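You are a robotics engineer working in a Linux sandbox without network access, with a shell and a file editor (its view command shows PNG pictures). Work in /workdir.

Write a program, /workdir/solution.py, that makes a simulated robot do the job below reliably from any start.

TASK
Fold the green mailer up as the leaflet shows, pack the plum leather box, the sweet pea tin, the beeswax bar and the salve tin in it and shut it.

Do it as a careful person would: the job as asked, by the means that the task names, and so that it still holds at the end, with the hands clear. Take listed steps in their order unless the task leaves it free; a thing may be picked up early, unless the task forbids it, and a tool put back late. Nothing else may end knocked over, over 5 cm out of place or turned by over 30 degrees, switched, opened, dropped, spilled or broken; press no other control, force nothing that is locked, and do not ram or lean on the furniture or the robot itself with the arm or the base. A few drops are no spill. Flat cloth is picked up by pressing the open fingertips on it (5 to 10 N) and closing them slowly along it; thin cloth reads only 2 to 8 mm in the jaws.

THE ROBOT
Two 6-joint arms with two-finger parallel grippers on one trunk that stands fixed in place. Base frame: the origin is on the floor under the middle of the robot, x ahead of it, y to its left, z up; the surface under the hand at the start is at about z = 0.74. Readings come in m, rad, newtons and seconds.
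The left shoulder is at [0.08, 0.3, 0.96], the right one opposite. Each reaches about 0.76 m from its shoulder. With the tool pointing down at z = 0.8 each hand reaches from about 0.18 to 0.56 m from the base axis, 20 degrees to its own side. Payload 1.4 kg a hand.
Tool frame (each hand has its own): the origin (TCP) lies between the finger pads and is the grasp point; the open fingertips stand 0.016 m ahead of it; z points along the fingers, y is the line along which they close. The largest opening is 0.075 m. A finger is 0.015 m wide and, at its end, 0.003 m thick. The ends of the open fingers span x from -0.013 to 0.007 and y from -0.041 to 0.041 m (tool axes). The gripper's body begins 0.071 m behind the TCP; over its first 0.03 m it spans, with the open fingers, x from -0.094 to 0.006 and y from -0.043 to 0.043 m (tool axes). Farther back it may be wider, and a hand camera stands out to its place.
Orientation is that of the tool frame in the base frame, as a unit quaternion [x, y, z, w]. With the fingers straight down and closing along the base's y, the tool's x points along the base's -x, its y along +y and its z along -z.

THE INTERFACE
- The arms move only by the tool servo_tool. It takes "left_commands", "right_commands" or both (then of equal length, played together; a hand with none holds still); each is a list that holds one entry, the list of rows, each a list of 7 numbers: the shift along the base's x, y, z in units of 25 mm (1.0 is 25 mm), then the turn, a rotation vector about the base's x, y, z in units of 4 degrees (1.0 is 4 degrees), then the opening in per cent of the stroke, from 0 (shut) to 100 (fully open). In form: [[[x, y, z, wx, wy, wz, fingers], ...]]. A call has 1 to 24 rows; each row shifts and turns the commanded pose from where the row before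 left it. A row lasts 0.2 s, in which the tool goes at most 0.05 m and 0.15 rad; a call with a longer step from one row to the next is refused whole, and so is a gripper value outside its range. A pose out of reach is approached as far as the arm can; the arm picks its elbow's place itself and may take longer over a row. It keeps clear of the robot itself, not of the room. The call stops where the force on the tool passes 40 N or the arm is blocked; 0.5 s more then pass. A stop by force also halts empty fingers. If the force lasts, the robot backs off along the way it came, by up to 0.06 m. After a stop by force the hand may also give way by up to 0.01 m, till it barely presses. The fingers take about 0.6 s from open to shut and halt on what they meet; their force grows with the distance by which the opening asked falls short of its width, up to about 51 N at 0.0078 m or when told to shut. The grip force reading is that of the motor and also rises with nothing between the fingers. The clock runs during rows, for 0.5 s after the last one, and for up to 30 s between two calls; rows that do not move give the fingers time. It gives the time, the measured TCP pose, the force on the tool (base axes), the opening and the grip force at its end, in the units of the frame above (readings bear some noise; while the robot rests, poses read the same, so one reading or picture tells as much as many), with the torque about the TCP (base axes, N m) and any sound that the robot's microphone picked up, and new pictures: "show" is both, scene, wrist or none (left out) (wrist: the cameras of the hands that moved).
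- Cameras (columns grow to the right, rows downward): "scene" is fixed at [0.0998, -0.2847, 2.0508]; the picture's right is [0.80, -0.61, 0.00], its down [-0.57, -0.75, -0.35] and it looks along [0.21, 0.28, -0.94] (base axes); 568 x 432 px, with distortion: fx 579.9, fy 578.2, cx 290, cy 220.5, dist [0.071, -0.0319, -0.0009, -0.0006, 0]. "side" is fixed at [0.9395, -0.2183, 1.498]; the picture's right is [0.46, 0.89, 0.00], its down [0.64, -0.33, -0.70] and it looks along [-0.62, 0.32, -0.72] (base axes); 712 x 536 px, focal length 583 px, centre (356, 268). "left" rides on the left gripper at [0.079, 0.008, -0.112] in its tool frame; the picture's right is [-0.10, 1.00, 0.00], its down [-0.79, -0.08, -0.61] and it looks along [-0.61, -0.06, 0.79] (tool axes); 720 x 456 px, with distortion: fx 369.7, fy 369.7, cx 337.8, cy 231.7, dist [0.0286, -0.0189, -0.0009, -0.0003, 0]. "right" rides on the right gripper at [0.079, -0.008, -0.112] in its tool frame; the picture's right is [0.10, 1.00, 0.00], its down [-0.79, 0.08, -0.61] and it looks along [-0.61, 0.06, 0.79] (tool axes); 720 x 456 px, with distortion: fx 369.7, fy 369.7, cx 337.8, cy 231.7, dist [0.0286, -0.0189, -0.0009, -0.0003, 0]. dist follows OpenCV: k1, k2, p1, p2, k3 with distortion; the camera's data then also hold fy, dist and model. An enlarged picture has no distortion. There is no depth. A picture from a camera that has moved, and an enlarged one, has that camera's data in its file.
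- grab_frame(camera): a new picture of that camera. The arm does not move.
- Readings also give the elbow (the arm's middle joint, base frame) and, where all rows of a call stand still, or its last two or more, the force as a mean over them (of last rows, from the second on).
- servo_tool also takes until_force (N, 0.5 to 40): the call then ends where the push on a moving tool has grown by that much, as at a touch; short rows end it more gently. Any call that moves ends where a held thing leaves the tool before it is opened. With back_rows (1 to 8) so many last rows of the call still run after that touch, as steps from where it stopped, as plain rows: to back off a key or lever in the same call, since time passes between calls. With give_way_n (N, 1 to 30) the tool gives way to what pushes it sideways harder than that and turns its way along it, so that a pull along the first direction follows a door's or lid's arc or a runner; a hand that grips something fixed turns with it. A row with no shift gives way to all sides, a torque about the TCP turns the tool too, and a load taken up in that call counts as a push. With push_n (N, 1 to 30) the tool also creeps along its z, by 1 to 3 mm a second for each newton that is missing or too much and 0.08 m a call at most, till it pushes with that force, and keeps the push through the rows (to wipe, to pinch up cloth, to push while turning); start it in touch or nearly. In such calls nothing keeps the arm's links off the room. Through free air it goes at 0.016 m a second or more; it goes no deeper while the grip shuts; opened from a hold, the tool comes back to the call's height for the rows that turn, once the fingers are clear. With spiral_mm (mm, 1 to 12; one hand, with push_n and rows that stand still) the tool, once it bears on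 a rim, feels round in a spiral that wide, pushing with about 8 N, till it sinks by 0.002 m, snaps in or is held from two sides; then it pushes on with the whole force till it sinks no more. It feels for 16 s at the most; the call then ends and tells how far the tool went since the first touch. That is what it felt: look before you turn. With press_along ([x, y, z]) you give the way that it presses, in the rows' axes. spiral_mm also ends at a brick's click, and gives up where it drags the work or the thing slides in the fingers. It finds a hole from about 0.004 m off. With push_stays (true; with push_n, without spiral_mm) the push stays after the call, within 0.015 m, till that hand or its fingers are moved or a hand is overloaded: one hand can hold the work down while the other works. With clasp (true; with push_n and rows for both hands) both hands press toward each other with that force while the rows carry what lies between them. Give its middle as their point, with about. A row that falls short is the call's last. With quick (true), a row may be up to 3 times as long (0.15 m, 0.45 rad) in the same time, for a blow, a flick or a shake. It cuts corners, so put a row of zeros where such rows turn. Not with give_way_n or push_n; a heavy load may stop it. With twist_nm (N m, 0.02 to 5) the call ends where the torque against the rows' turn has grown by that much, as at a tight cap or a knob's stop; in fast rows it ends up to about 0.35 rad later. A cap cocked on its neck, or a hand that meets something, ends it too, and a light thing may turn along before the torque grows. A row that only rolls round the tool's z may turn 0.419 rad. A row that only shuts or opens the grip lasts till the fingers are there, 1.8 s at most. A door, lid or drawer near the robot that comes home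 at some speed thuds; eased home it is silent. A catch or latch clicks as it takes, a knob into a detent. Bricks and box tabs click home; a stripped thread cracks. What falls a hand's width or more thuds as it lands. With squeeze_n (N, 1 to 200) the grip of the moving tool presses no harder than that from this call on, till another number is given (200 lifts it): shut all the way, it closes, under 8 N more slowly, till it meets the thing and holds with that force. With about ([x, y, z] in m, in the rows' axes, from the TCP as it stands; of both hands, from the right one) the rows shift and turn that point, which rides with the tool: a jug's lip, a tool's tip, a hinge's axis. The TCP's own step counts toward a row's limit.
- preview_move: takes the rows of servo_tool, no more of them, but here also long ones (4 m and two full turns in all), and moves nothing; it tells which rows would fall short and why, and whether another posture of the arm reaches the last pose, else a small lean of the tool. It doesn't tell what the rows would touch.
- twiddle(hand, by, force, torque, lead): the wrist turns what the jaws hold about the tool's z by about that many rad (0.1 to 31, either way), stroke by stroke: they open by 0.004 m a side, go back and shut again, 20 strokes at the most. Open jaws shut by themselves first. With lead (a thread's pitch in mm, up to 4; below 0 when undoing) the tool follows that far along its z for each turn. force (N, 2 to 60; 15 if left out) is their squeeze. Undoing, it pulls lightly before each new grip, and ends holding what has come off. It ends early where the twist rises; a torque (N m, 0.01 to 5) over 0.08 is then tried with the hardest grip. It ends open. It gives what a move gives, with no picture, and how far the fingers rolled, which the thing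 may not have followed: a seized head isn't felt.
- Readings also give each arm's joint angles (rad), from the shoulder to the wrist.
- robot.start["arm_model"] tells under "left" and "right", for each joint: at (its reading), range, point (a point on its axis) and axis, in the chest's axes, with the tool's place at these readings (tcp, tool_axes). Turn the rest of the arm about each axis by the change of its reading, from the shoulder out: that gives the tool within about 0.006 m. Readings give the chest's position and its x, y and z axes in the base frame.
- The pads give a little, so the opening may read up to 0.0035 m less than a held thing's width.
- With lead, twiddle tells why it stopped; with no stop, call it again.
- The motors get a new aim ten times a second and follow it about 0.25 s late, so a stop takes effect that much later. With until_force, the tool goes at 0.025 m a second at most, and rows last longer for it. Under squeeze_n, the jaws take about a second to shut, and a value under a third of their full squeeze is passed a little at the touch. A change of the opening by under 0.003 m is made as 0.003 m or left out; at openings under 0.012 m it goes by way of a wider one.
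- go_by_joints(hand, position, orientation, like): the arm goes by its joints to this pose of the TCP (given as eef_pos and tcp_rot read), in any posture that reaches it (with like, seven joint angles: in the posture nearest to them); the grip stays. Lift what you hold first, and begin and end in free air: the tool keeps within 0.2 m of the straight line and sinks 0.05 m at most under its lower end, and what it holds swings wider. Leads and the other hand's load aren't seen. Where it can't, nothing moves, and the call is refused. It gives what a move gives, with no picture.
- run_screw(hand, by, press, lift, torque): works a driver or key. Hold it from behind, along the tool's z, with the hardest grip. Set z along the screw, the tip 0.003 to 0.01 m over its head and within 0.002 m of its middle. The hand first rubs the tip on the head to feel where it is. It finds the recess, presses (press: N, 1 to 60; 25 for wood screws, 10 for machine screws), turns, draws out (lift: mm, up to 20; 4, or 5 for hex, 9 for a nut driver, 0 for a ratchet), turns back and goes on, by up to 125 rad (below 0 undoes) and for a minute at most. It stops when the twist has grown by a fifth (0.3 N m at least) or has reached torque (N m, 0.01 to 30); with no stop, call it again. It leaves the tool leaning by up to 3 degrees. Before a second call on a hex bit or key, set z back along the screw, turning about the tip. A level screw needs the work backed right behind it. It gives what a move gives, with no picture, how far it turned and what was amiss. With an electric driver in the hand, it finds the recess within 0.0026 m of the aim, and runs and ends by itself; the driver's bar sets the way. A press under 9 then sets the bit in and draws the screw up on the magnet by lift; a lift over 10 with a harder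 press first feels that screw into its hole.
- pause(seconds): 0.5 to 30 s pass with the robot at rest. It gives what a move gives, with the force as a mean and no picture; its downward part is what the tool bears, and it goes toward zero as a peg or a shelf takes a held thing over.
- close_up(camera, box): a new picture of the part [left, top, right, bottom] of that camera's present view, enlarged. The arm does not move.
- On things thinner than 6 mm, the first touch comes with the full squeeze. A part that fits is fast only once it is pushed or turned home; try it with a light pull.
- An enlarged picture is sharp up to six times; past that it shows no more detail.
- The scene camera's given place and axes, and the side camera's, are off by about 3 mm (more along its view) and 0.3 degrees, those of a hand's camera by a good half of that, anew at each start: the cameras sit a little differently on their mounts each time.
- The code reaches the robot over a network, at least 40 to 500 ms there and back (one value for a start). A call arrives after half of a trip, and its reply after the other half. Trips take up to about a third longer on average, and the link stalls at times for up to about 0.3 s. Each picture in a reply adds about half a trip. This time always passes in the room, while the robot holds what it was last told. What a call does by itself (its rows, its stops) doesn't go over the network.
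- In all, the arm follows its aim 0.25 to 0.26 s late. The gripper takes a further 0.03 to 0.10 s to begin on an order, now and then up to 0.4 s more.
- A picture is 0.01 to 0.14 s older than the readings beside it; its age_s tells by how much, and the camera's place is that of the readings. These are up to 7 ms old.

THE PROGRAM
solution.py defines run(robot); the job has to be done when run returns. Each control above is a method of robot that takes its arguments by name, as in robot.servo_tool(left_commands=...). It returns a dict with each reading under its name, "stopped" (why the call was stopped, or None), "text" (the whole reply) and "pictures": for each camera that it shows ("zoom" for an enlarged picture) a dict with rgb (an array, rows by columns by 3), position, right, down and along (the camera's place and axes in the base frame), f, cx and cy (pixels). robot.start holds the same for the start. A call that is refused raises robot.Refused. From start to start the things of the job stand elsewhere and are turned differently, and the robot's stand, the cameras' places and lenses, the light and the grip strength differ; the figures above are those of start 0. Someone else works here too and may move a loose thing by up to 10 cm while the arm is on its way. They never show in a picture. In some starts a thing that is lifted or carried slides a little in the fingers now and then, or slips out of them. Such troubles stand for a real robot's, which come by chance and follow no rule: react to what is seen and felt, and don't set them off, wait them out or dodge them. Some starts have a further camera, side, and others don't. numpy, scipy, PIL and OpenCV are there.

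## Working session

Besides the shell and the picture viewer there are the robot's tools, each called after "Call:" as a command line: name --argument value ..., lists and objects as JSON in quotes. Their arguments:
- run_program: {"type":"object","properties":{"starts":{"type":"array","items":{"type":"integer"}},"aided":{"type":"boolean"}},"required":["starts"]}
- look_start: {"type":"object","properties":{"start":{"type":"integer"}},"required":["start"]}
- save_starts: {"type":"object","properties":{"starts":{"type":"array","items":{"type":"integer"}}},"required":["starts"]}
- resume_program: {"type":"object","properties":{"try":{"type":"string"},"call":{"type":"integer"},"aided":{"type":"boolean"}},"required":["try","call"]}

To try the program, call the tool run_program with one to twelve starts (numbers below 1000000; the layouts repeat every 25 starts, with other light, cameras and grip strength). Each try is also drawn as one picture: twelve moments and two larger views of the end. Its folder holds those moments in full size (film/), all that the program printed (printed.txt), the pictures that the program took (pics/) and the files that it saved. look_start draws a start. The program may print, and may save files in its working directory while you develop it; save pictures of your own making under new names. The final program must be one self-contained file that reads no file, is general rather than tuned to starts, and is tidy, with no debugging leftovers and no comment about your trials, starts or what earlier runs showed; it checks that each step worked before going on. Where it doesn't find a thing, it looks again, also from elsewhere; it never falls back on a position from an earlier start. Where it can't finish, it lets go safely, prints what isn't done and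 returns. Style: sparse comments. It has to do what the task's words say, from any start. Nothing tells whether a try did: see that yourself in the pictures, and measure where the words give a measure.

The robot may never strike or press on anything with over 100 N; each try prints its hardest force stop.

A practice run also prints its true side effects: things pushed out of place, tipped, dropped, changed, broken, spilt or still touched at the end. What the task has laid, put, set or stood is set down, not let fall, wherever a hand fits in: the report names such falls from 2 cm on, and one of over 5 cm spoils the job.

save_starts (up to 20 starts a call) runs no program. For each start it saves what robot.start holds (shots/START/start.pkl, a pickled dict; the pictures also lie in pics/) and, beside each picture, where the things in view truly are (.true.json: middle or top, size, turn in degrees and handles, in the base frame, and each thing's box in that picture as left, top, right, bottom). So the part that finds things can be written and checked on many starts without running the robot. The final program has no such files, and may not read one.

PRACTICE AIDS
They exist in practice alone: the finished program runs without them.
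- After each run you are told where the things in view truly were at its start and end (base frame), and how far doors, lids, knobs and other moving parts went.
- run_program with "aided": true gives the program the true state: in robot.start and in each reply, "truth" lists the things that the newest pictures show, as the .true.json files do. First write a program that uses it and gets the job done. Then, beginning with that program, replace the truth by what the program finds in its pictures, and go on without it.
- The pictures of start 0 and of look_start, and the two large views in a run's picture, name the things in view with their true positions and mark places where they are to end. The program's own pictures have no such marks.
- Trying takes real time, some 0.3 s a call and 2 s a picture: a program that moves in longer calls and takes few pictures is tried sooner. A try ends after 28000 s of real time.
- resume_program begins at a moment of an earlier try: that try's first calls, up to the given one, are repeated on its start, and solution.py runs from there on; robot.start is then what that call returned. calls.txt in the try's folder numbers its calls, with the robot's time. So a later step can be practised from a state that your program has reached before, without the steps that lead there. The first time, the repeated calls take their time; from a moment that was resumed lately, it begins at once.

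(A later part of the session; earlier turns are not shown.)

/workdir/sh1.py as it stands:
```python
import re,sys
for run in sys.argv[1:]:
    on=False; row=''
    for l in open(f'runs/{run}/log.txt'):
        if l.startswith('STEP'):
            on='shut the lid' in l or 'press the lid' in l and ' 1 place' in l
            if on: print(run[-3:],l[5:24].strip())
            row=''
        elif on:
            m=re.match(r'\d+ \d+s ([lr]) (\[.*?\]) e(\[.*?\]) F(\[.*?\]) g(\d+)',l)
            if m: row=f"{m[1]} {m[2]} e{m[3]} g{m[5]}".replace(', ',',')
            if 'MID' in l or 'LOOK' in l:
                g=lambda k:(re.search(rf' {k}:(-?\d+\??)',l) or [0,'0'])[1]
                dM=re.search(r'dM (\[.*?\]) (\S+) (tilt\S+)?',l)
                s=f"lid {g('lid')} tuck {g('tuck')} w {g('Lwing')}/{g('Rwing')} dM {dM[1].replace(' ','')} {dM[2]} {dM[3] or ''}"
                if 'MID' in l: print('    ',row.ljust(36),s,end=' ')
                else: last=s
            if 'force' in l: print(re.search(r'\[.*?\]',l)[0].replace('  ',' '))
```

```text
truly, at the start (base frame, m): green mailer middle [0.307, 0.091, 0.741], turned -65.0 degrees; plum leather box middle [0.274, -0.234, 0.749], turned 180.0 degrees; green mailer inside top [0.311, 0.093, 0.743], turned -65.0 degrees; sweet pea tin middle [0.347, 0.413, 0.748], turned -140.0 degrees; beeswax bar middle [0.235, 0.408, 0.748], turned -164.0 degrees; salve tin middle [0.429, -0.227, 0.749], turned 118.0 degrees; green mailer right front ear middle [0.273, -0.073, 0.741], turned to -0.0 degrees (shut 90.0, open 0.0); green mailer left back ear middle [0.341, 0.255, 0.741], turned to 0.0 degrees (shut 90.0, open 0.0); green mailer left outer wall middle [0.248, 0.221, 0.741], turned to 0.0 degrees (shut 90.0,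 open 0.0); green mailer left wall top middle [0.232, 0.255, 0.741], turned to 0.0 degrees (shut 90.0, open 0.0); green mailer right outer wall middle [0.366, -0.038, 0.741], turned to 0.0 degrees (shut 90.0, open 0.0); green mailer front wall middle [0.216, 0.05, 0.741], turned to 0.0 degrees (shut 90.0, open 0.0); green mailer right wall top middle [0.382, -0.072, 0.741], turned to 0.0 degrees (shut 90.0, open 0.0); green mailer left inner wall middle [0.217, 0.289, 0.741], turned to 0.0 degrees (shut 90.0, open 0.0); green mailer left lid wing middle [0.439, 0.286, 0.741], turned to 0.0 degrees (shut 90.0, open 0.0); green mailer back wall middle [0.399, 0.133, 0.741], turned to -0.0 degrees (shut 90.0, open 0.0)
truly, at the end (base frame, m): green mailer middle [0.412, 0.015, 0.741], turned -90.0 degrees; plum leather box middle [0.409, -0.048, 0.752], turned 179.0 degrees; green mailer inside top [0.416, 0.015, 0.743], turned -90.0 degrees; sweet pea tin middle [0.387, 0.026, 0.751], turned -90.0 degrees; beeswax bar middle [0.235, 0.408, 0.748], turned -164.0 degrees; salve tin middle [0.441, 0.02, 0.752], turned 164.0 degrees; green mailer left wall top middle [0.412, 0.12, 0.81], turned to 90.1 degrees (shut 90.0, open 0.0); green mailer left lid wing middle [0.476, 0.138, 0.876], turned to 1.3 degrees (shut 90.0, open 0.0); green mailer left front ear middle [0.375, 0.12, 0.775], turned to 89.6 degrees (shut 90.0, open 0.0); green mailer left outer wall middle [0.412, 0.124, 0.776], turned to 89.6 degrees (shut 90.0, open 0.0); green mailer right lid wing middle [0.477, -0.107, 0.876], turned to 0.0 degrees (shut 90.0, open 0.0); green mailer left inner wall middle [0.412, 0.117, 0.776], turned to 89.3 degrees (shut 90.0, open 0.0); green mailer right wall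 top middle [0.411, -0.09, 0.809], turned to 90.4 degrees (shut 90.0, open 0.0); green mailer right front ear middle [0.375, -0.09, 0.775], turned to 89.6 degrees (shut 90.0, open 0.0); green mailer left back ear middle [0.448, 0.12, 0.774], turned to 89.6 degrees (shut 90.0, open 0.0); green mailer right outer wall middle [0.411, -0.093, 0.776], turned to 89.6 degrees (shut 90.0, open 0.0)
truly, parts that move: green mailer right front ear turns from 90 (shut) to 0 (open) degrees: -0 at the start, -0 to 163.1 on the way, 89.6 at the end; green mailer left back ear turns from 90 (shut) to 0 (open) degrees: 0 at the start, -14.4 to 162.3 on the way, 89.6 at the end; green mailer left outer wall turns from 90 (shut) to 0 (open) degrees: 0 at the start, -5 to 90.3 on the way, 89.6 at the end; green mailer left wall top turns from 90 (shut) to 0 (open) degrees: 0 at the start, 0 to 98.3 on the way, 90.1 at the end; green mailer right outer wall turns from 90 (shut) to 0 (open) degrees: 0 at the start, 0 to 90.2 on the way, 89.6 at the end; green mailer front wall turns from 90 (shut) to 0 (open) degrees: 0 at the start, 0 to 89.3 on the way, 89.3 at the end; green mailer right wall top turns from 90 (shut) to 0 (open) degrees: 0 at the start, 0 to 96 on the way, 90.4 at the end; green mailer left inner wall turns from 90 (shut) to 0 (open) degrees: 0 at the start, 0 to 109.2 on the way, 89.3 at the end
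Could not pack item 1 of 4 at this try: the salve tin is not where it was
Could not pack item 4 of 4 at this try: the arms would come too near each other
Could not pack item 4 of 4 at this try: the arms would come too near each other
Could not pack item 4 of 4 at this try: the arms would come too near each other
Could not pack item 4 of 4 at this try: the arms would come too near each other
Could not pack item 4 of 4 at this try: the arms would come too near each other
Could not pack item 4 of 4 at this try: the arms would come too near each other

start 424: the program ran to its end; ended at 967 s after 482 calls; force stops 0; side effects: none; picture: runs/053_start424/film.png
truly, at the start (base frame, m): green mailer middle [0.36, 0.037, 0.741], turned -112.0 degrees; plum leather box middle [0.354, -0.353, 0.749], turned -155.0 degrees; green mailer inside top [0.363, 0.035, 0.743], turned -112.0 degrees; sweet pea tin middle [0.386, 0.342, 0.748], turned 12.0 degrees; beeswax bar middle [0.537, 0.3, 0.748], turned 77.0 degrees; salve tin middle [0.424, -0.266, 0.749], turned -22.0 degrees; green mailer right outer wall middle [0.307, -0.096, 0.741], turned to 0.0 degrees (shut 90.0, open 0.0); green mailer right wall top middle [0.293, -0.131, 0.741], turned to 0.0 degrees (shut 90.0, open 0.0); green mailer front wall middle [0.267, 0.074, 0.741], turned to 0.0 degrees (shut 90.0, open 0.0); green mailer right inner wall middle [0.279, -0.165, 0.741], turned to 0.0 degrees (shut 90.0, open 0.0); green mailer left front ear middle [0.318, 0.199, 0.741], turned to -0.0 degrees (shut 90.0, open 0.0); green mailer right back ear middle [0.402, -0.126, 0.741], turned to 0.0 degrees (shut 90.0, open 0.0); green mailer left outer wall middle [0.413, 0.169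, 0.741], turned to 0.0 degrees (shut 90.0, open 0.0); green mailer right front ear middle [0.217, -0.052, 0.741], turned to -0.0 degrees (shut 90.0, open 0.0); green mailer left wall top middle [0.426, 0.204, 0.741], turned to 0.0 degrees (shut 90.0, open 0.0); green mailer back wall middle [0.453, -0.001, 0.741], turned to -0.0 degrees (shut 90.0, open 0.0)
truly, at the end (base frame, m): green mailer middle [0.407, 0.005, 0.741], turned -93.0 degrees; plum leather box middle [0.404, -0.058, 0.752], turned -174.0 degrees; green mailer inside top [0.411, 0.005, 0.743], turned -93.0 degrees; sweet pea tin middle [0.381, 0.016, 0.751], turned -92.0 degrees; beeswax bar middle [0.41, 0.076, 0.751], turned -2.0 degrees; green mailer left wall top middle [0.411, 0.11, 0.81], turned to 88.0 degrees (shut 90.0, open 0.0); green mailer left front ear middle [0.375, 0.112, 0.775], turned to 89.6 degrees (shut 90.0, open 0.0); green mailer right wall top middle [0.402, -0.1, 0.81], turned to 89.8 degrees (shut 90.0, open 0.0); green mailer left outer wall middle [0.412, 0.114, 0.776], turned to 89.6 degrees (shut 90.0, open 0.0); green mailer right front ear middle [0.365, -0.098, 0.775], turned to 89.6 degrees (shut 90.0, open 0.0); green mailer left lid wing middle [0.411, 0.102, 0.782], turned to 89.1 degrees (shut 90.0, open 0.0); green mailer left inner wall middle [0.411, 0.106, 0.776], turned to 91.4 degrees (shut 90.0, open 0.0); green mailer right outer wall middle [0.402, -0.103, 0.776], turned to 89.6 degrees (shut 90.0, open 0.0); green mailer right inner wall middle [0.402, -0.096, 0.776], turned to 89.6 degrees (shut 90.0, open 0.0); green mailer right lid wing middle [0.403, -0.09, 0.782], turned to 94.4 degrees (shut 90.0, open 0.0); green mailer left back ear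 middle [0.447, 0.109, 0.774], turned to 89.6 degrees (shut 90.0, open 0.0)
truly, parts that move: green mailer right outer wall turns from 90 (shut) to 0 (open) degrees: 0 at the start, 0 to 90.4 on the way, 89.6 at the end; green mailer right wall top turns from 90 (shut) to 0 (open) degrees: 0 at the start, 0 to 95.8 on the way, 89.8 at the end; green mailer front wall turns from 90 (shut) to 0 (open) degrees: 0 at the start, 0 to 89.5 on the way, 89.3 at the end; green mailer right inner wall turns from 90 (shut) to 0 (open) degrees: 0 at the start, 0 to 110.4 on the way, 89.6 at the end; green mailer left front ear turns from 90 (shut) to 0 (open) degrees: -0 at the start, -0 to 167.3 on the way, 89.6 at the end; green mailer right back ear turns from 90 (shut) to 0 (open) degrees: 0 at the start, -13.4 to 164.3 on the way, 89.6 at the end; green mailer left outer wall turns from 90 (shut) to 0 (open) degrees: 0 at the start, -6.4 to 90.2 on the way, 89.6 at the end; green mailer right front ear turns from 90 (shut) to 0 (open) degrees: -0 at the start, -0 to 167.9 on the way, 89.6 at the end

start 405: the program ran to its end; ended at 919 s after 529 calls; force stops 0; side effects: none; picture: runs/053_start405/film.png
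truly, at the start (base frame, m): green mailer middle [0.435, -0.029, 0.741], turned -87.0 degrees; plum leather box middle [0.317, -0.266, 0.749], turned 168.0 degrees; green mailer inside top [0.439, -0.029, 0.743], turned -87.0 degrees; sweet pea tin middle [0.622, 0.295, 0.748], turned -74.0 degrees; beeswax bar middle [0.33, 0.32, 0.748], turned 165.0 degrees; salve tin middle [0.59, -0.34, 0.749], turned -118.0 degrees; green mailer right front ear middle [0.343, -0.169, 0.741], turned to -0.0 degrees (shut 90.0, open 0.0); green mailer front wall middle [0.335, -0.035, 0.741], turned to 0.0 degrees (shut 90.0, open 0.0); green mailer right outer wall middle [0.442, -0.172, 0.741], turned to 0.0 degrees (shut 90.0, open 0.0); green mailer right wall top middle [0.444, -0.209, 0.741], turned to 0.0 degrees (shut 90.0, open 0.0); green mailer right inner wall middle [0.446, -0.246, 0.741], turned to 0.0 degrees (shut 90.0, open 0.0); green mailer left front ear middle [0.329, 0.1, 0.741], turned to -0.0 degrees (shut 90.0, open 0.0); green mailer right back ear middle [0.541, -0.159, 0.741], turned to 0.0 degrees (shut 90.0, open 0.0); green mailer back wall middle [0.535, -0.024, 0.741], turned to -0.0 degrees (shut 90.0, open 0.0); green mailer left outer wall middle [0.427, 0.113, 0.741], turned to 0.0 degrees (shut 90.0, open 0.0); green mailer left wall top middle [0.425, 0.15, 0.741], turned to 0.0 degrees (shut 90.0, open 0.0)
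truly, at the end (base frame, m): green mailer middle [0.408, -0.001, 0.741], turned -91.0 degrees; plum leather box middle [0.407, -0.064, 0.752], turned 179.0 degrees; green mailer inside top [0.412, -0.001, 0.743], turned -91.0 degrees; sweet pea tin middle [0.379, 0.008, 0.751], turned -93.0 degrees; salve tin middle [0.442, 0.003, 0.752], turned -44.0 degrees; green mailer right wall top middle [0.406, -0.106, 0.81], turned to 90.0 degrees (shut 90.0, open 0.0); green mailer left wall top middle [0.41, 0.105, 0.81], turned to 89.6 degrees (shut 90.0, open 0.0); green mailer right front ear middle [0.369, -0.105, 0.775], turned to 89.6 degrees (shut 90.0, open 0.0); green mailer left front ear middle [0.373, 0.105, 0.775], turned to 89.6 degrees (shut 90.0, open 0.0); green mailer right outer wall middle [0.406, -0.109, 0.776], turned to 89.6 degrees (shut 90.0, open 0.0); green mailer left outer wall middle [0.41, 0.108, 0.776], turned to 89.6 degrees (shut 90.0, open 0.0); green mailer right inner wall middle [0.406, -0.102, 0.776], turned to 89.4 degrees (shut 90.0, open 0.0); green mailer right lid wing middle [0.406, -0.097, 0.782], turned to 91.9 degrees (shut 90.0, open 0.0); green mailer left inner wall middle [0.41, 0.101, 0.776], turned to 89.8 degrees (shut 90.0, open 0.0); green mailer left lid wing middle [0.41, 0.093, 0.782], turned to 97.2 degrees (shut 90.0, open 0.0); green mailer right back ear middle [0.442, -0.106, 0.774], turned to 89.6 degrees (shut 90.0, open 0.0)
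truly, parts that move: green mailer right front ear turns from 90 (shut) to 0 (open) degrees: -0 at the start, -0 to 166.9 on the way, 89.6 at the end; green mailer front wall turns from 90 (shut) to 0 (open) degrees: 0 at the start, 0 to 89.5 on the way, 89.3 at the end; green mailer right outer wall turns from 90 (shut) to 0 (open) degrees: 0 at the start, -4.7 to 90.1 on the way, 89.6 at the end; green mailer right wall top turns from 90 (shut) to 0 (open) degrees: 0 at the start, 0 to 98.4 on the way, 90 at the end; green mailer right inner wall turns from 90 (shut) to 0 (open) degrees: 0 at the start, 0 to 107.3 on the way, 89.4 at the end; green mailer left front ear turns from 90 (shut) to 0 (open) degrees: -0 at the start, -0 to 165.9 on the way, 89.6 at the end; green mailer right back ear turns from 90 (shut) to 0 (open) degrees: 0 at the start, -11.7 to 165.5 on the way, 89.6 at the end; green mailer back wall turns from 90 (shut) to 0 (open) degrees: -0 at the start, -0 to 143.2 on the way, 91 at the end

start 408: the program ran to its end; ended at 906 s after 518 calls; force stops 0; side effects: none; picture: runs/053_start408/film.png
truly, at the start (base frame, m): green mailer middle [0.434, -0.129, 0.741], turned -101.0 degrees; plum leather box middle [0.402, -0.475, 0.749], turned 125.0 degrees; green mailer inside top [0.437, -0.13, 0.743], turned -101.0 degrees; sweet pea tin middle [0.533, 0.19, 0.748], turned 30.0 degrees; beeswax bar middle [0.443, 0.182, 0.748], turned 116.0 degrees; salve tin middle [0.609, -0.376, 0.749], turned 17.0 degrees; green mailer left front ear middle [0.361, 0.022, 0.741], turned to -0.0 degrees (shut 90.0, open 0.0); green mailer front wall middle [0.335, -0.11, 0.741], turned to 0.0 degrees (shut 90.0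, open 0.0); green mailer left outer wall middle [0.46, 0.011, 0.741], turned to 0.0 degrees (shut 90.0, open 0.0); green mailer left wall top middle [0.467, 0.048, 0.741], turned to 0.0 degrees (shut 90.0, open 0.0); green mailer left inner wall middle [0.474, 0.084, 0.741], turned to 0.0 degrees (shut 90.0, open 0.0); green mailer right front ear middle [0.311, -0.243, 0.741], turned to -0.0 degrees (shut 90.0, open 0.0); green mailer right inner wall middle [0.393, -0.342, 0.741], turned to 0.0 degrees (shut 90.0, open 0.0); green mailer left back ear middle [0.556, -0.015, 0.741], turned to 0.0 degrees (shut 90.0, open 0.0); green mailer right wall top middle [0.4, -0.306, 0.741], turned to 0.0 degrees (shut 90.0, open 0.0); green mailer back wall middle [0.532, -0.148, 0.741], turned to -0.0 degrees (shut 90.0, open 0.0)
truly, at the end (base frame, m): green mailer middle [0.406, -0.002, 0.741], turned -91.0 degrees; plum leather box middle [0.398, -0.068, 0.752], turned 178.0 degrees; green mailer inside top [0.41, -0.002, 0.743], turned -91.0 degrees; sweet pea tin middle [0.382, 0.006, 0.751], turned 89.0 degrees; beeswax bar middle [0.406, 0.069, 0.751], turned 178.0 degrees; salve tin middle [0.436, 0.004, 0.752], turned 76.0 degrees; green mailer right wall top middle [0.405, -0.107, 0.81], turned to 89.7 degrees (shut 90.0, open 0.0); green mailer left wall top middle [0.408, 0.103, 0.81], turned to 89.4 degrees (shut 90.0, open 0.0); green mailer right front ear middle [0.368, -0.107, 0.775], turned to 89.6 degrees (shut 90.0, open 0.0); green mailer left front ear middle [0.371, 0.104, 0.775], turned to 89.6 degrees (shut 90.0, open 0.0); green mailer right outer wall middle [0.405, -0.111, 0.776], turned to 89.6 degrees (shut 90.0, open 0.0); green mailer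 left outer wall middle [0.408, 0.107, 0.776], turned to 89.6 degrees (shut 90.0, open 0.0); green mailer right lid wing middle [0.405, -0.099, 0.782], turned to 89.1 degrees (shut 90.0, open 0.0); green mailer right inner wall middle [0.405, -0.103, 0.776], turned to 89.7 degrees (shut 90.0, open 0.0); green mailer left inner wall middle [0.408, 0.099, 0.776], turned to 90.0 degrees (shut 90.0, open 0.0); green mailer left lid wing middle [0.408, 0.094, 0.782], turned to 91.5 degrees (shut 90.0, open 0.0)
truly, parts that move: green mailer left front ear turns from 90 (shut) to 0 (open) degrees: -0 at the start, -0 to 164.4 on the way, 89.6 at the end; green mailer front wall turns from 90 (shut) to 0 (open) degrees: 0 at the start, 0 to 89.5 on the way, 89.2 at the end; green mailer left outer wall turns from 90 (shut) to 0 (open) degrees: 0 at the start, 0 to 90.4 on the way, 89.6 at the end; green mailer left wall top turns from 90 (shut) to 0 (open) degrees: 0 at the start, 0 to 96.2 on the way, 89.4 at the end; green mailer left inner wall turns from 90 (shut) to 0 (open) degrees: 0 at the start, -0.1 to 108.3 on the way, 90 at the end; green mailer right front ear turns from 90 (shut) to 0 (open) degrees: -0 at the start, -0 to 165 on the way, 89.6 at the end; green mailer right inner wall turns from 90 (shut) to 0 (open) degrees: 0 at the start, -0.2 to 108.4 on the way, 89.7 at the end; green mailer left back ear turns from 90 (shut) to 0 (open) degrees: 0 at the start, -12 to 168.9 on the way, 89.6 at the end
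Could not pack item 4 of 4 at this try: a hand was held up (stopped in row 8 (left hand): the held thing left the tool; the commanded pose is now the measured one)
```

```bash
cd /workdir; for s in 400 404; do echo == $s; cut -c1-210 runs/053_start$s/log.txt | sed -n '/STEP .* pack item 4 of 4 1/,$p' | grep -v -E 'CHECKPOINT|LOOK' | head -75; done
```

```text
== 400
STEP 26 pack item 4 of 4 1 place [ 0.412  0.013 -0.25 ] None None
   carry left beeswax bar 778 (0, -8) 15 658 119 5
   carry left beeswax bar 42 (0, -9) 0 41 0 3
   carry right beeswax bar 30006 (0, 0) 25 30000 4 2
408 703s l [-181, 389, 60] e[-3, -1, -4] F[0, -1, 1] g54 r [-101, -313, 173] e[-1, 0, -1] F[4, 1, 1] g40  
   spot beeswax bar left 0.72 [-1, -4, 0, 0]
410 705s l [-182, 390, 28] e[-2, -1, -3] F[0, 0, 3] g54  
411 706s l [-181, 390, 30] e[-2, 0, -2] F[0, 0, -3] g54  
TROUBLE TooNear('the arms would come too near each other') 
STEP 27 pack item 4 of 4 2 place [0.411 0.012 0.019] None None
   carry left beeswax bar 743 (0, -8) 15 648 93 5
   carry left beeswax bar 40 (0, -9) 0 39 0 3
   carry right beeswax bar 30005 (0, 0) 25 30000 3 2
417 712s l [-179, 392, 63] e[-2, 0, 0] F[-1, 0, -2] g54  
   spot beeswax bar left 0.75 [1, -3, 0, 0]
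419 714s l [-178, 392, 29] e[-3, -1, -2] F[0, 0, 2] g54  
420 715s l [-177, 392, 30] e[-2, -1, -1] F[-1, 0, -2] g54  
TROUBLE TooNear('the arms would come too near each other') 
STEP 28 pack item 4 of 4 3 place [0.411 0.012 0.015] None None
   carry left beeswax bar 747 (0, -8) 15 652 93 5
   carry left beeswax bar 41 (0, -9) 0 40 0 3
   carry right beeswax bar 30005 (0, 0) 25 30000 3 2
426 722s l [-177, 392, 62] e[-2, -1, -2] F[0, 1, -2] g54  
   spot beeswax bar left 0.74 [1, -3, 0, 0]
428 724s l [-178, 392, 29] e[-2, 0, -3] F[-1, 1, 2] g54  
429 725s l [-177, 392, 29] e[-2, -1, -2] F[-1, 0, -2] g54  
430 726s l [-176, 392, 31] e[-1, -1, 0] F[0, 0, -3] g54  
TROUBLE TooNear('the arms would come too near each other') 
STEP 29 pack item 4 of 4 4 place [0.411 0.012 0.016] None None
   carry left beeswax bar 745 (0, -8) 15 650 93 5
   carry left beeswax bar 40 (0, -9) 0 40 0 3
   carry right beeswax bar 30005 (0, 0) 25 30000 3 2
436 734s l [-178, 392, 62] e[-2, 0, -2] F[0, 0, -3] g54  
   spot beeswax bar left 0.74 [0, -3, 0, 0]
438 736s l [-179, 392, 29] e[-3, 0, -3] F[1, -1, 2] g54  
439 736s l [-178, 392, 30] e[-3, -1, -2] F[-1, 0, -4] g54  
440 738s l [-176, 392, 31] e[0, -1, -1] F[0, 0, -3] g54  
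TROUBLE TooNear('the arms would come too near each other') 
STEP 30 pack item 4 of 4 5 place [0.411 0.012 0.019] None None
   carry left beeswax bar 747 (0, -8) 15 653 92 5
   carry left beeswax bar 41 (0, -9) 0 40 0 3
   carry right beeswax bar 30005 (0, 0) 25 30000 3 2
446 744s l [-177, 392, 62] e[-2, -1, -2] F[0, -1, -2] g54  
   spot beeswax bar left 0.73 [1, -3, 0, 0]
448 746s l [-177, 392, 29] e[-1, -1, -3] F[0, 0, 1] g54  
TROUBLE TooNear('the arms would come too near each other') 
STEP 31 pack item 4 of 4 6 place [0.411 0.012 0.024] None None
   carry left beeswax bar 746 (0, -8) 15 652 92 5
   carry left beeswax bar 41 (0, -9) 0 40 0 3
   carry right beeswax bar 30005 (0, 0) 25 30000 3 2
454 753s l [-177, 392, 62] e[-2, -1, -2] F[-1, -1, -1] g54  
   spot beeswax bar left 0.73 [0, -3, 0, 0]
456 755s l [-177, 392, 29] e[-2, -1, -3] F[0, 0, 2] g54  
457 756s l [-176, 392, 29] e[-1, -1, -2] F[1, 0, -3] g54  
TROUBLE TooNear('the arms would come too near each other') 
463 766s l [-104, 287, 173] e[-2, -1, -1] F[0, -1, -2] g40  
RESULT pack item 4 of 4
   MID 464 766s dM [0.7, 3.2] -0.0  Lbe:90(83) Lfe:90 Linner:89 Louter:90 Ltop:90 Lwing:1 Rbe:90?(82) Rfe:90(82) Rinner:89? Router:90 Rtop:90 back:90? front:89?
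END 22:11:40 cpu 186
== 404
STEP 22 pack item 4 of 4 1 place [ 0.408 -0.001 -0.861] None None
   carry right plum leather box 720 (0, -8) 15 687 31 5
   carry right plum leather box 8 (0, 0) 0 7 0 1
326 596s l [-105, 298, 174] e[-3, -1, 0] F[3, -1, 1] g40 r [-188, -350, 63] e[-1, 0, -1] F[3, 1, 0] g69  
   spot plum leather box right 0.29 [10, 6, 0, -11]
   spot plum leather box scene 0.01 [41, -25, 0, -12]
   spot plum leather box side 0.32 [3, 5, 0, -3]
   spot plum leather box right 0.3 [-1, 14, 0, 69]
TROUBLE Failure('the plum leather box is not where it was') 
STEP 23 find the plum leather box 1 place [ 0.408 -0.001 -0.915] None None
   seek plum leather box [(0.3, [-4, 571, 0, 73])]
344 613s l [-104, 299, 205] e[-2, 0, 1] F[-1, 0, -3] g70 r [-94, -302, 203] e[0, -1, -1] F[-4, -2, -2] g69  
   seek plum leather box [(0.31, [221, -153, 0, -25]), (0.24, [220, -153, 0, -25]), (-0.24, [226, -149, 0, 83])]
359 625s l [8, 201, 201] e[-1, 0, -3] F[-7, 2, -3] g70 r [15, -200, 201] e[0, -1, -3] F[-5, -2, -2] g69  
   seek plum leather box [(0.43, [4, 4, 0, 1]), (0.49, [3, 4, 0, -1]), (0.33, [-1, -16, 0, 68])]
374 636s l [-117, 420, 205] e[-2, 1, 1] F[5, 1, 3] g70 r [-102, -423, 204] e[-1, -2, -1] F[4, -2, 3] g69  
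   seek plum leather box [(0.35, [275, 134, 0, -2]), (-0.09, [276, 100, 0, -69]), (0.29, [288, 131, 0, 89])]
389 648s l [-12, 158, 203] e[-1, -2, -1] F[-2, 2, -1] g70 r [-7, -160, 201] e[-1, -1, -3] F[-5, -3, -2] g69  
   seek plum leather box [(0.52, [4, 4, 0, 0]), (0.57, [3, 3, 0, -1]), (0.0, [4, 4, 0, 0])]
STEP 24 pack item 4 of 4 2 place [ 0.408 -0.001 -0.915] None None
   carry right plum leather box 669 (0, -8) 10 264 403 5
   carry right plum leather box 8 (0, 0) 0 7 0 1
   carry left plum leather box 30005 (0, 0) 25 30000 3 2
404 661s l [-105, 298, 174] e[-2, -2, 0] F[4, -2, 1] g40 r [-188, -352, 64] e[-1, 0, 0] F[2, 1, 0] g69  
   spot plum leather box right 0.29 [9, 5, 0, -13]
   spot plum leather box scene 0.0 [3, 3, 0, -1]
   spot plum leather box side 0.32 [3, 5, 0, -3]
   spot plum leather box right 0.29 [-3, 14, 0, 71]
TROUBLE Failure('the plum leather box has moved') 
STEP 25 pack item 4 of 4 3 place [ 0.408 -0.001 -0.881] None None
   carry right plum leather box 3439 (180, -8) 30 3432 4 2
   carry right plum leather box 2321 (180, 18) 0 2320 0 0
   carry left plum leather box 3387 (180, -8) 45 3372 12 8
   astride left 0 (34, -12)
412 668s l [-15, 105, 90] e[-3, 0, -2] F[2, 1, 3] g36 r [-94, -302, 174] e[-1, -2, -1] F[-3, -2, -2] g40  
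414 671s l [-16, 105, 40] e[-3, 1, -2] F[0, -1, 2] g36  
415 673s l [-15, 105, 40] e[-3, 1, -2] F[0, 2, 3] g9  
416 675s l [-12, 104, 44] e[0, -1, 1] F[2, -1, 12] g9  
   slide left [0. 0. 0. 0. 0.]
417 676s l [-16, 142, 41] e[-4, -2, -1] F[3, -4, -1] g9  
418 678s l [-13, 141, 43] e[-1, -3, 1] F[0, -2, 11] g9  
STEP 26 pack item 4 of 4 4 place [ 0.406  0.037 -2.073] left side
423 685s l [-16, 106, 40] e[-4, -1, -2] F[3, -2, 0] g9  
424 686s l [-16, 106, 40] e[-4, -1, -2] F[2, -1, -1] g33  
425 687s l [-14, 105, 93] e[-2, -3, 1] F[-2, 0, -2] g33  
   carry right plum leather box 3500 (180, -8) 30 3493 4 2
   carry right plum leather box 2373 (180, 18) 0 2372 0 2
   carry left plum leather box 3429 (180, -8) 45 3414 12 8
   astride left 0 (42, 0)
426 689s l [-2, 105, 92] e[-2, 1, 0] F[3, -1, -1] g36  
428 692s l [-4, 105, 39] e[-4, 0, -3] F[0, -1, 3] g36  
429 694s l [-4, 105, 38] e[-4, 1, -4] F[0, -1, 4] g9  
431 696s l [0, 104, 42] e[0, -1, 0] F[-1, -1, 13] g9  
   slide left [0. 0. 0. 1. 2.]
432 698s l [-5, 140, 39] e[-4, -3, -3] F[3, -4, -2] g9  
434 699s l [-2, 139, 42] e[-1, -4, 0] F[2, -3, 9] g9  
STEP 27 pack item 4 of 4 5 place [ 0.404  0.073 -2.923] left side
439 703s l [-4, 106, 40] e[-4, -2, -2] F[1, -1, -3] g9  
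440 704s l [-3, 106, 41] e[-3, -3, -1] F[1, -2, -2] g33  
441 705s l [-2, 106, 94] e[-2, -3, 1] F[0, 0, -2] g33  
   carry right plum leather box 3549 (180, -8) 30 3542 4 2
   carry right plum leather box 2414 (180, 18) 0 2413 0 2
   carry left plum leather box 3465 (180, -8) 45 3449 12 8
   astride left 0 (34, -12)
442 707s l [-15, 104, 91] e[-3, -1, -1] F[-3, 1, 1] g36  
444 710s l [-15, 103, 40] e[-3, -1, -2] F[1, -1, 2] g36  
445 712s l [-15, 104, 40] e[-3, 0, -2] F[0, -1, 3] g9  
446 713s l [-11, 103, 43] e[1, -1, 1] F[-2, 1, 15] g9  
   slide left [0. 0. 0. 0. 0.]
447 715s l [-19, 140, 41] e[-5, -2, -1] F[2, -3, -1] g9  
448 717s l [-16, 140, 43] e[-2, -2, 1] F[1, -3, 10] g9  
STEP 28 pack item 4 of 4 6 place [ 0.4    0.11  -3.659] left side
453 721s l [-16, 106, 40] e[-6, -2, -2] F[4, -2, -3] g9  
454 722s l [-15, 105, 41] e[-5, -2, 0] F[2, -1, -2] g33  
455 724s l [-11, 104, 93] e[-1, -3, 1] F[-1, 0, -4] g33  
```

```bash
cd /workdir; for f in runs/053*/log.txt; do echo "$(echo $f | cut -d/ -f2): $(grep -E '^STEP' $f | awk '{ $1="";$2=""; sub(/ place.*/,""); print}' | grep -E ' [2-9]$|square|new hold|shift|press|aside|find the [psb]' | tr '\n' ';' | sed 's/  */ /g; s/ the / /g') $(grep -c leant $f)"; done; python3 sh1.py 053 2>/dev/null | cut -c1-200 | head -30
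```

```text
053_start400:  fold back wall 2; fold left back ear 2; fold left front ear 2; find salve tin 1; pack item 1 of 4 2; pack item 3 of 4 2; pack item 4 of 4 2; pack item 4 of 4 3; pack item 4 of 4 4; pack item 4 of 4 5; pack item 4 of 4 6; 0
053_start401:  move salve tin aside 1; fold back wall 2; fold left back ear 2; 0
053_start404:  fold back wall 2; fold right back ear 2; find plum leather box 1; pack item 4 of 4 2; pack item 4 of 4 3; pack item 4 of 4 4; pack item 4 of 4 5; pack item 4 of 4 6; 0
053_start405:  fold back wall 2; move plum leather box aside 1; fold left front ear 2; fold right back ear 2; fold right front ear 2; fold left wing 2; 0
053_start407:  fold back wall 2; fold left back ear 2; fold right front ear 2; move sweet pea tin aside 1; pack item 1 of 4 2; pack item 4 of 4 2; press lid home 1; 0
053_start408:  move beeswax bar aside 1; fold back wall 2; fold left front ear 2; fold right back ear 2; find sweet pea tin 1; pack item 4 of 4 2; 0
053_start410:  move beeswax bar aside 1; fold right back ear 2; pack item 2 of 4 2; pack item 2 of 4 3; 0
053_start412:  fold right back ear 2; fold left front ear 2; pack item 4 of 4 2; 0
053_start415:  move salve tin aside 1; move plum leather box aside 1; fold right back ear 2; pack item 3 of 4 2; press lid home 1; 0
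053_start417:  fold left back ear 2; 0
053_start420:  fold back wall 2; fold left front ear 2; fold right back ear 2; 0
053_start424:  fold right front ear 2; fold left back ear 2; fold left front ear 2; 0
```

```bash
cd /workdir; wc -l src/*; cat src/i_pack.py
```

```text
   152 src/a_core.py
    90 src/b_model.py
   250 src/c_space.py
   393 src/d_view.py
   107 src/e_items.py
   206 src/e_motion.py
    82 src/f_sight.py
   644 src/g_work.py
   183 src/h_lid.py
   165 src/i_pack.py
   448 src/k_job.py
   121 src/x_base.py
     9 src/z_run.txt
  2850 total


LATTICE = np.array(list(product(steps(-1, 1, 0.7), (-1, 0, 1), (-1, 1))))
LEANS = np.arange(0, 56, 5)
GRASPS = np.array([by_tip(rot(EY, -a) @ DOWN, mm(0, 0, -5 + 7 * np.cos(a) + 6 * np.sin(a)), mm(0, 0, 9)) for a in rad(LEANS)])
CARRY = 14
SURE, LIKELY = 0.57, 0.47
BOX_PLACE = pose(p=(0.41, 0, TABLE_Z))
BUILT = {'floor': BOX_PLACE, **{name: 90 for name in FOLDS if 'lid' not in PANELS[name].chain}}
# What the blank sweeps when it is dragged, and where the fingers pry at it: middle x, half length, half width.
SWEPT, PRYING = ((0, 68, 250), (-100, 34, 167), (85, 18, 167)), ((0, 40, 270), (-96, 22, 195))


class Packer(Lid):
    """Finding the items, picking them up and setting them down."""

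    def tiles(self):
        parts = [((x, y, TABLE_Z), (0.15, 0.2)) for x, y in product((0.32, 0.58), (0.32, -0.32))] + [((0.43, 0, TABLE_Z), (0.24, 0.13))]
        return [view for part in parts for view in self.zooms(*part)]

    def vantages(self):
        """Sets of views of the table, with the free hands in one place after another."""
        yield self.tiles()
        for x, y, turn in ((0.31, 0.3, 63), (0.42, 0.2, 0), (0.3, 0.42, 20), (0.4, 0.16, 100)):
            with suppress(Failure):
                self.arrange({hand: Aim(pose(rot(EZ, -s * rad(turn)) @ DOWN, (x, s * y, 0.96)), SPAN) for hand, s in SIDE.items() if not self.grips(hand)})
            yield [self.grab(hand) for hand in HANDS] + self.tiles()

    def seek(self, views=()):
        """Search the table for the items whose places are not known."""
        best = {name: [(0, None)] for name in ITEMS if name not in self.things}
        for views in chain([views], self.vantages()):
            for name in [name for name in best if name not in self.things and views]:
                around = pose(p=(0.45, 0, TABLE_Z + ITEMS[name].half[2]))
                score, T = max((self.sighting(name, view, around, (0.3, 0.53)) for view in views), key=itemgetter(0))
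                found = [(score, T)]
                if 0.3 < score < SURE + 0.05:
                    found += [self.sighting(name, view, T, 0.02) for view in self.zooms(T[:3, 3], 0.06)]
                log('   seek', name, [(round(float(score), 2), self.item_error(name, T)) for score, T in found])
                best[name] = [max(best[name] + found, key=itemgetter(0))]
                if best[name][0][0] > SURE:
                    self.record(name, best[name][0][1])
            if len(self.things) == len(ITEMS):
                return
        for name, ((score, T),) in best.items():
            if score > LIKELY:
                self.record(name, T)

    def crowding(self, points, goal):
        """How far these points lie from the blank's way to the goal, and from where the fingers will pry at it."""
        places = [(between(self.belief.M, goal, share), SWEPT) for share in steps(0, 1, 0.25)] + [(goal, PRYING)]
        return np.min([box_distance(points, M @ pose(p=mm(x, 0, 0)), mm(*half, 200)) for M, zones in places for x, *half in zones], 0)

    def plan_carry(self, hand, name, targets, turns, swings=(0,)):
        """The best grasp with which an item gets to one of the targets: pairs of a pose, y along the jaws, and its drawback."""
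        item, space = ITEMS[name], self.room(hand, None, [name], True)
        width = max(map(item.width, turns))

        def costs(gap, *poses):
            return sum(space.cost(hand, T.reshape(-1, 4, 4), min(gap, STROKE)).reshape(T.shape[:2]) for T in poses)

        options = list(product(turns, swings))
        picks = np.array([self.things[name][0] @ pose(rot(EZ, rad(turn + swing))) @ GRASPS for turn, swing in options])
        taking = costs(width + 0.022, picks, picks @ pose(p=-0.06 * EZ), pose(p=0.05 * EZ) @ picks) + [[(swing / 5) ** 2] for _, swing in options]
        places = np.array([T @ GRASPS for T, _ in targets])
        above = pose(p=0.095 * EZ - 0.03 * places[..., :3, 2] * (1, 1, 0)) @ places
        setting = costs(width + 0.008, places, above) + [[dislike] for _, dislike in targets]
        total = taking[:, None] + setting + (LEANS / 30) ** 2 + np.abs(self.belief.links(hand, picks)[:, None] - self.belief.links(hand, above)).max(-1)
        i, j, lean = np.unravel_index(total.argmin(), total.shape)
        log('   carry', hand, name, round(total.min()), options[i], LEANS[lean], round(taking[i, lean]), round(setting[j, lean]), j)
        if total.min() < TIGHT:
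            turn, swing = options[i]
            plan = Plan(total.min(), hand, Aim(picks[i, lean] @ pose(p=-0.06 * EZ), min(item.width(turn) + 0.024, STROKE)), [above[j, lean], places[j, lean]])
            plan.pick, plan.grasp = (pose(rot(EZ, rad(turn + a))) @ GRASPS[lean] for a in (swing, 0))
            plan.width, plan.boxed = item.width(turn), False
            return plan

    def plan_pack(self, hand, name):
        item, targets = ITEMS[name], []
        half = np.array([item.width(item.turns[0] + 90), item.width(item.turns[0]), 2 * item.half[2]]) / 2
        for swing, pitch, tilt in product((0, -7, 7), (0, -9, 9), (0, 5, 10) if abs(item.place[1]) > 0.03 else (0,)):
            R = rot(EX, np.sign(item.place[1]) * rad(tilt)) @ rot(EY, rad(pitch)) @ rot(EZ, rad(swing))
            targets.append((self.belief.M @ pose(R, item.place + (CARD + np.abs(R[2]) @ half) * EZ), (swing / 3) ** 2 + (pitch / 3) ** 2 + (tilt / 6) ** 2))
        plan = self.plan_carry(hand, name, targets, item.turns, (0,) if item.round else (0, -8, 8))
        if plan:
            plan.boxed = True
        return plan

    def plan_fetch(self, hand, name, goal=None):
        """A way to bring an item to a free spot from which it can be packed: beside the box, or clear of the blank's way to a goal."""
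        item, s = ITEMS[name], SIDE[hand]
        spots = np.array([(x, self.home[1] + s * y, TABLE_Z + item.half[2])
                          for x in steps(max(self.edge + 0.05, 0.28), 0.6, 0.02) for y in steps(0.08, 0.33 - 0.02 * s, 0.02)])
        room = np.min([box_distance(spots, *box) for box in self.space(None, [name]).boxes], 0)
        clear = box_distance(spots, self.belief.M, mm(100, 170, 200)) > 0 if goal is None else self.crowding(spots, goal) > 0.048
        spots = spots[clear & (room > 0.058)]
        if not len(spots):
            return None
        ready = np.concatenate([pose(rot(EZ, rad(turn)), spots) for turn in range(-60, 61, 30)])
        later, gap = self.room(hand, None if goal is None else BUILT, [name], True), min(item.width(item.turns[0]) + 0.022, STROKE)
        tight = sum(later.cost(hand, ready @ GRASPS[5] @ pose(p=-back * EZ), gap, 0.004) for back in (0, 0.06))
        dislikes = np.minimum(tight, 200 if goal is None else 30) + (np.linalg.norm(ready[:, :2, 3] - (0.4, 0.27 * s), axis=1) / 0.05) ** 2
        plans = []
        for offsets in ((0,), (90, -90)):
            turns = [turn + offsets[0] for turn in item.turns]
            if item.width(turns[0]) < 0.065 and not (item.round and plans):
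                targets = [(ready[k] @ pose(rot(EZ, rad(offset))), dislikes[k]) for k in np.argsort(dislikes)[:24:2] for offset in offsets]
                plans.append(self.plan_carry(hand, name, targets, turns, (0,) if item.round else (0, -9, 9, -18, 18)))
        return cheapest(plans, 0)

    def refind(self, name, hand):
        """Look for an item round its last place, from the hand that hovers there."""
        T, view = self.things[name][0], self.grab(hand)
        self.tries['see the ' + name] += 1
        if not (self.spot(name, chain([view], self.zooms(T[:3, 3], 0.15)), T, 0.13, LIKELY, 0.08)
                or self.spot(name, [view], T, 0.008, 0.52 - 0.12 * self.tries['see the ' + name])):
            del self.things[name]
            raise Failure(f'the {name} is not where it was')
        shift, turn = distance(T, self.things[name][0])
        if shift > 0.014 or turn > rad(12) and not ITEMS[name].round:
            raise Failure(f'the {name} has moved')

    def carry(self, plan, name):
        hand, arm, item = plan.hand, self.arms[plan.hand], ITEMS[name]
        self.alone(hand, plan.entry)
        self.refind(name, hand)
        T = self.things[name][0] @ plan.pick
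        self.move({hand: [Aim(T @ pose(p=-0.028 * EZ))]}, 0.012)
        self.settle([hand], 0.003)
        self.move({hand: [Aim(T)]}, 0.008)
        self.move({hand: [Aim(T, 0)]}, rest=1, squeeze_n=CARRY)
        if abs(arm.gap + 0.001 - plan.width) > 0.005:
            self.move({hand: [Aim(T, plan.entry.gap, rows=3), Aim(T @ pose(p=-0.06 * EZ))]}, 0.015)
            raise Failure(f'the grip missed the {name}')
        del self.things[name]
        self.dropped.add(name)
        before, (above, place) = self.belief.M, plan.path
        self.move({hand: [Aim(shifted(T, 0.01 * EZ), rows=2), Aim(shifted(T, 0.05 * EZ))]}, 0.015, carrying=True)
        self.cargo[hand] = apply(inv(plan.grasp), LATTICE * item.half)
        try:
            self.arrange({hand: Aim(above, 0)})
            if plan.boxed:
                self.glance(hand)
                above, place = (self.belief.M @ inv(before) @ T for T in plan.path)
                if distance(above, plan.path[0])[0] > 0.012:
                    self.arrange({hand: Aim(above, 0)})
        except Failure:
            if arm.gap > plan.width - 0.008:
                self.arrange({hand: Aim(shifted(T, 0.05 * EZ), 0)})
                self.set_down(plan, name, shifted(T, 0.05 * EZ), T)
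            raise
        self.set_down(plan, name, above, place)

    def set_down(self, plan, name, above, place):
        hand = plan.hand
        self.cargo.clear()
        self.move({hand: [Aim(between(above, place, 0.1), rows=2), Aim(between(above, place, 0.72))]}, 0.012, carrying=True)
        self.settle([hand], 0.0025)
        if self.arms[hand].gap < plan.width - 0.008:
            raise Failure(f'the {name} has slipped out')
        self.move({hand: [Aim(shifted(place, 0.004 * EZ)), Aim(place, push=-1.5 * EZ, rows=2)]}, 0.006)
        self.move({hand: [Aim(place, plan.width + 0.008), Aim(place, rows=4), Aim(between(above, place, 0.7), rows=3), Aim(above)]}, 0.018)
        T = place @ inv(plan.grasp)
        self.record(name, pose(rot(EZ, heading(T)), T[:3, 3]))
        self.dropped.discard(name)
```

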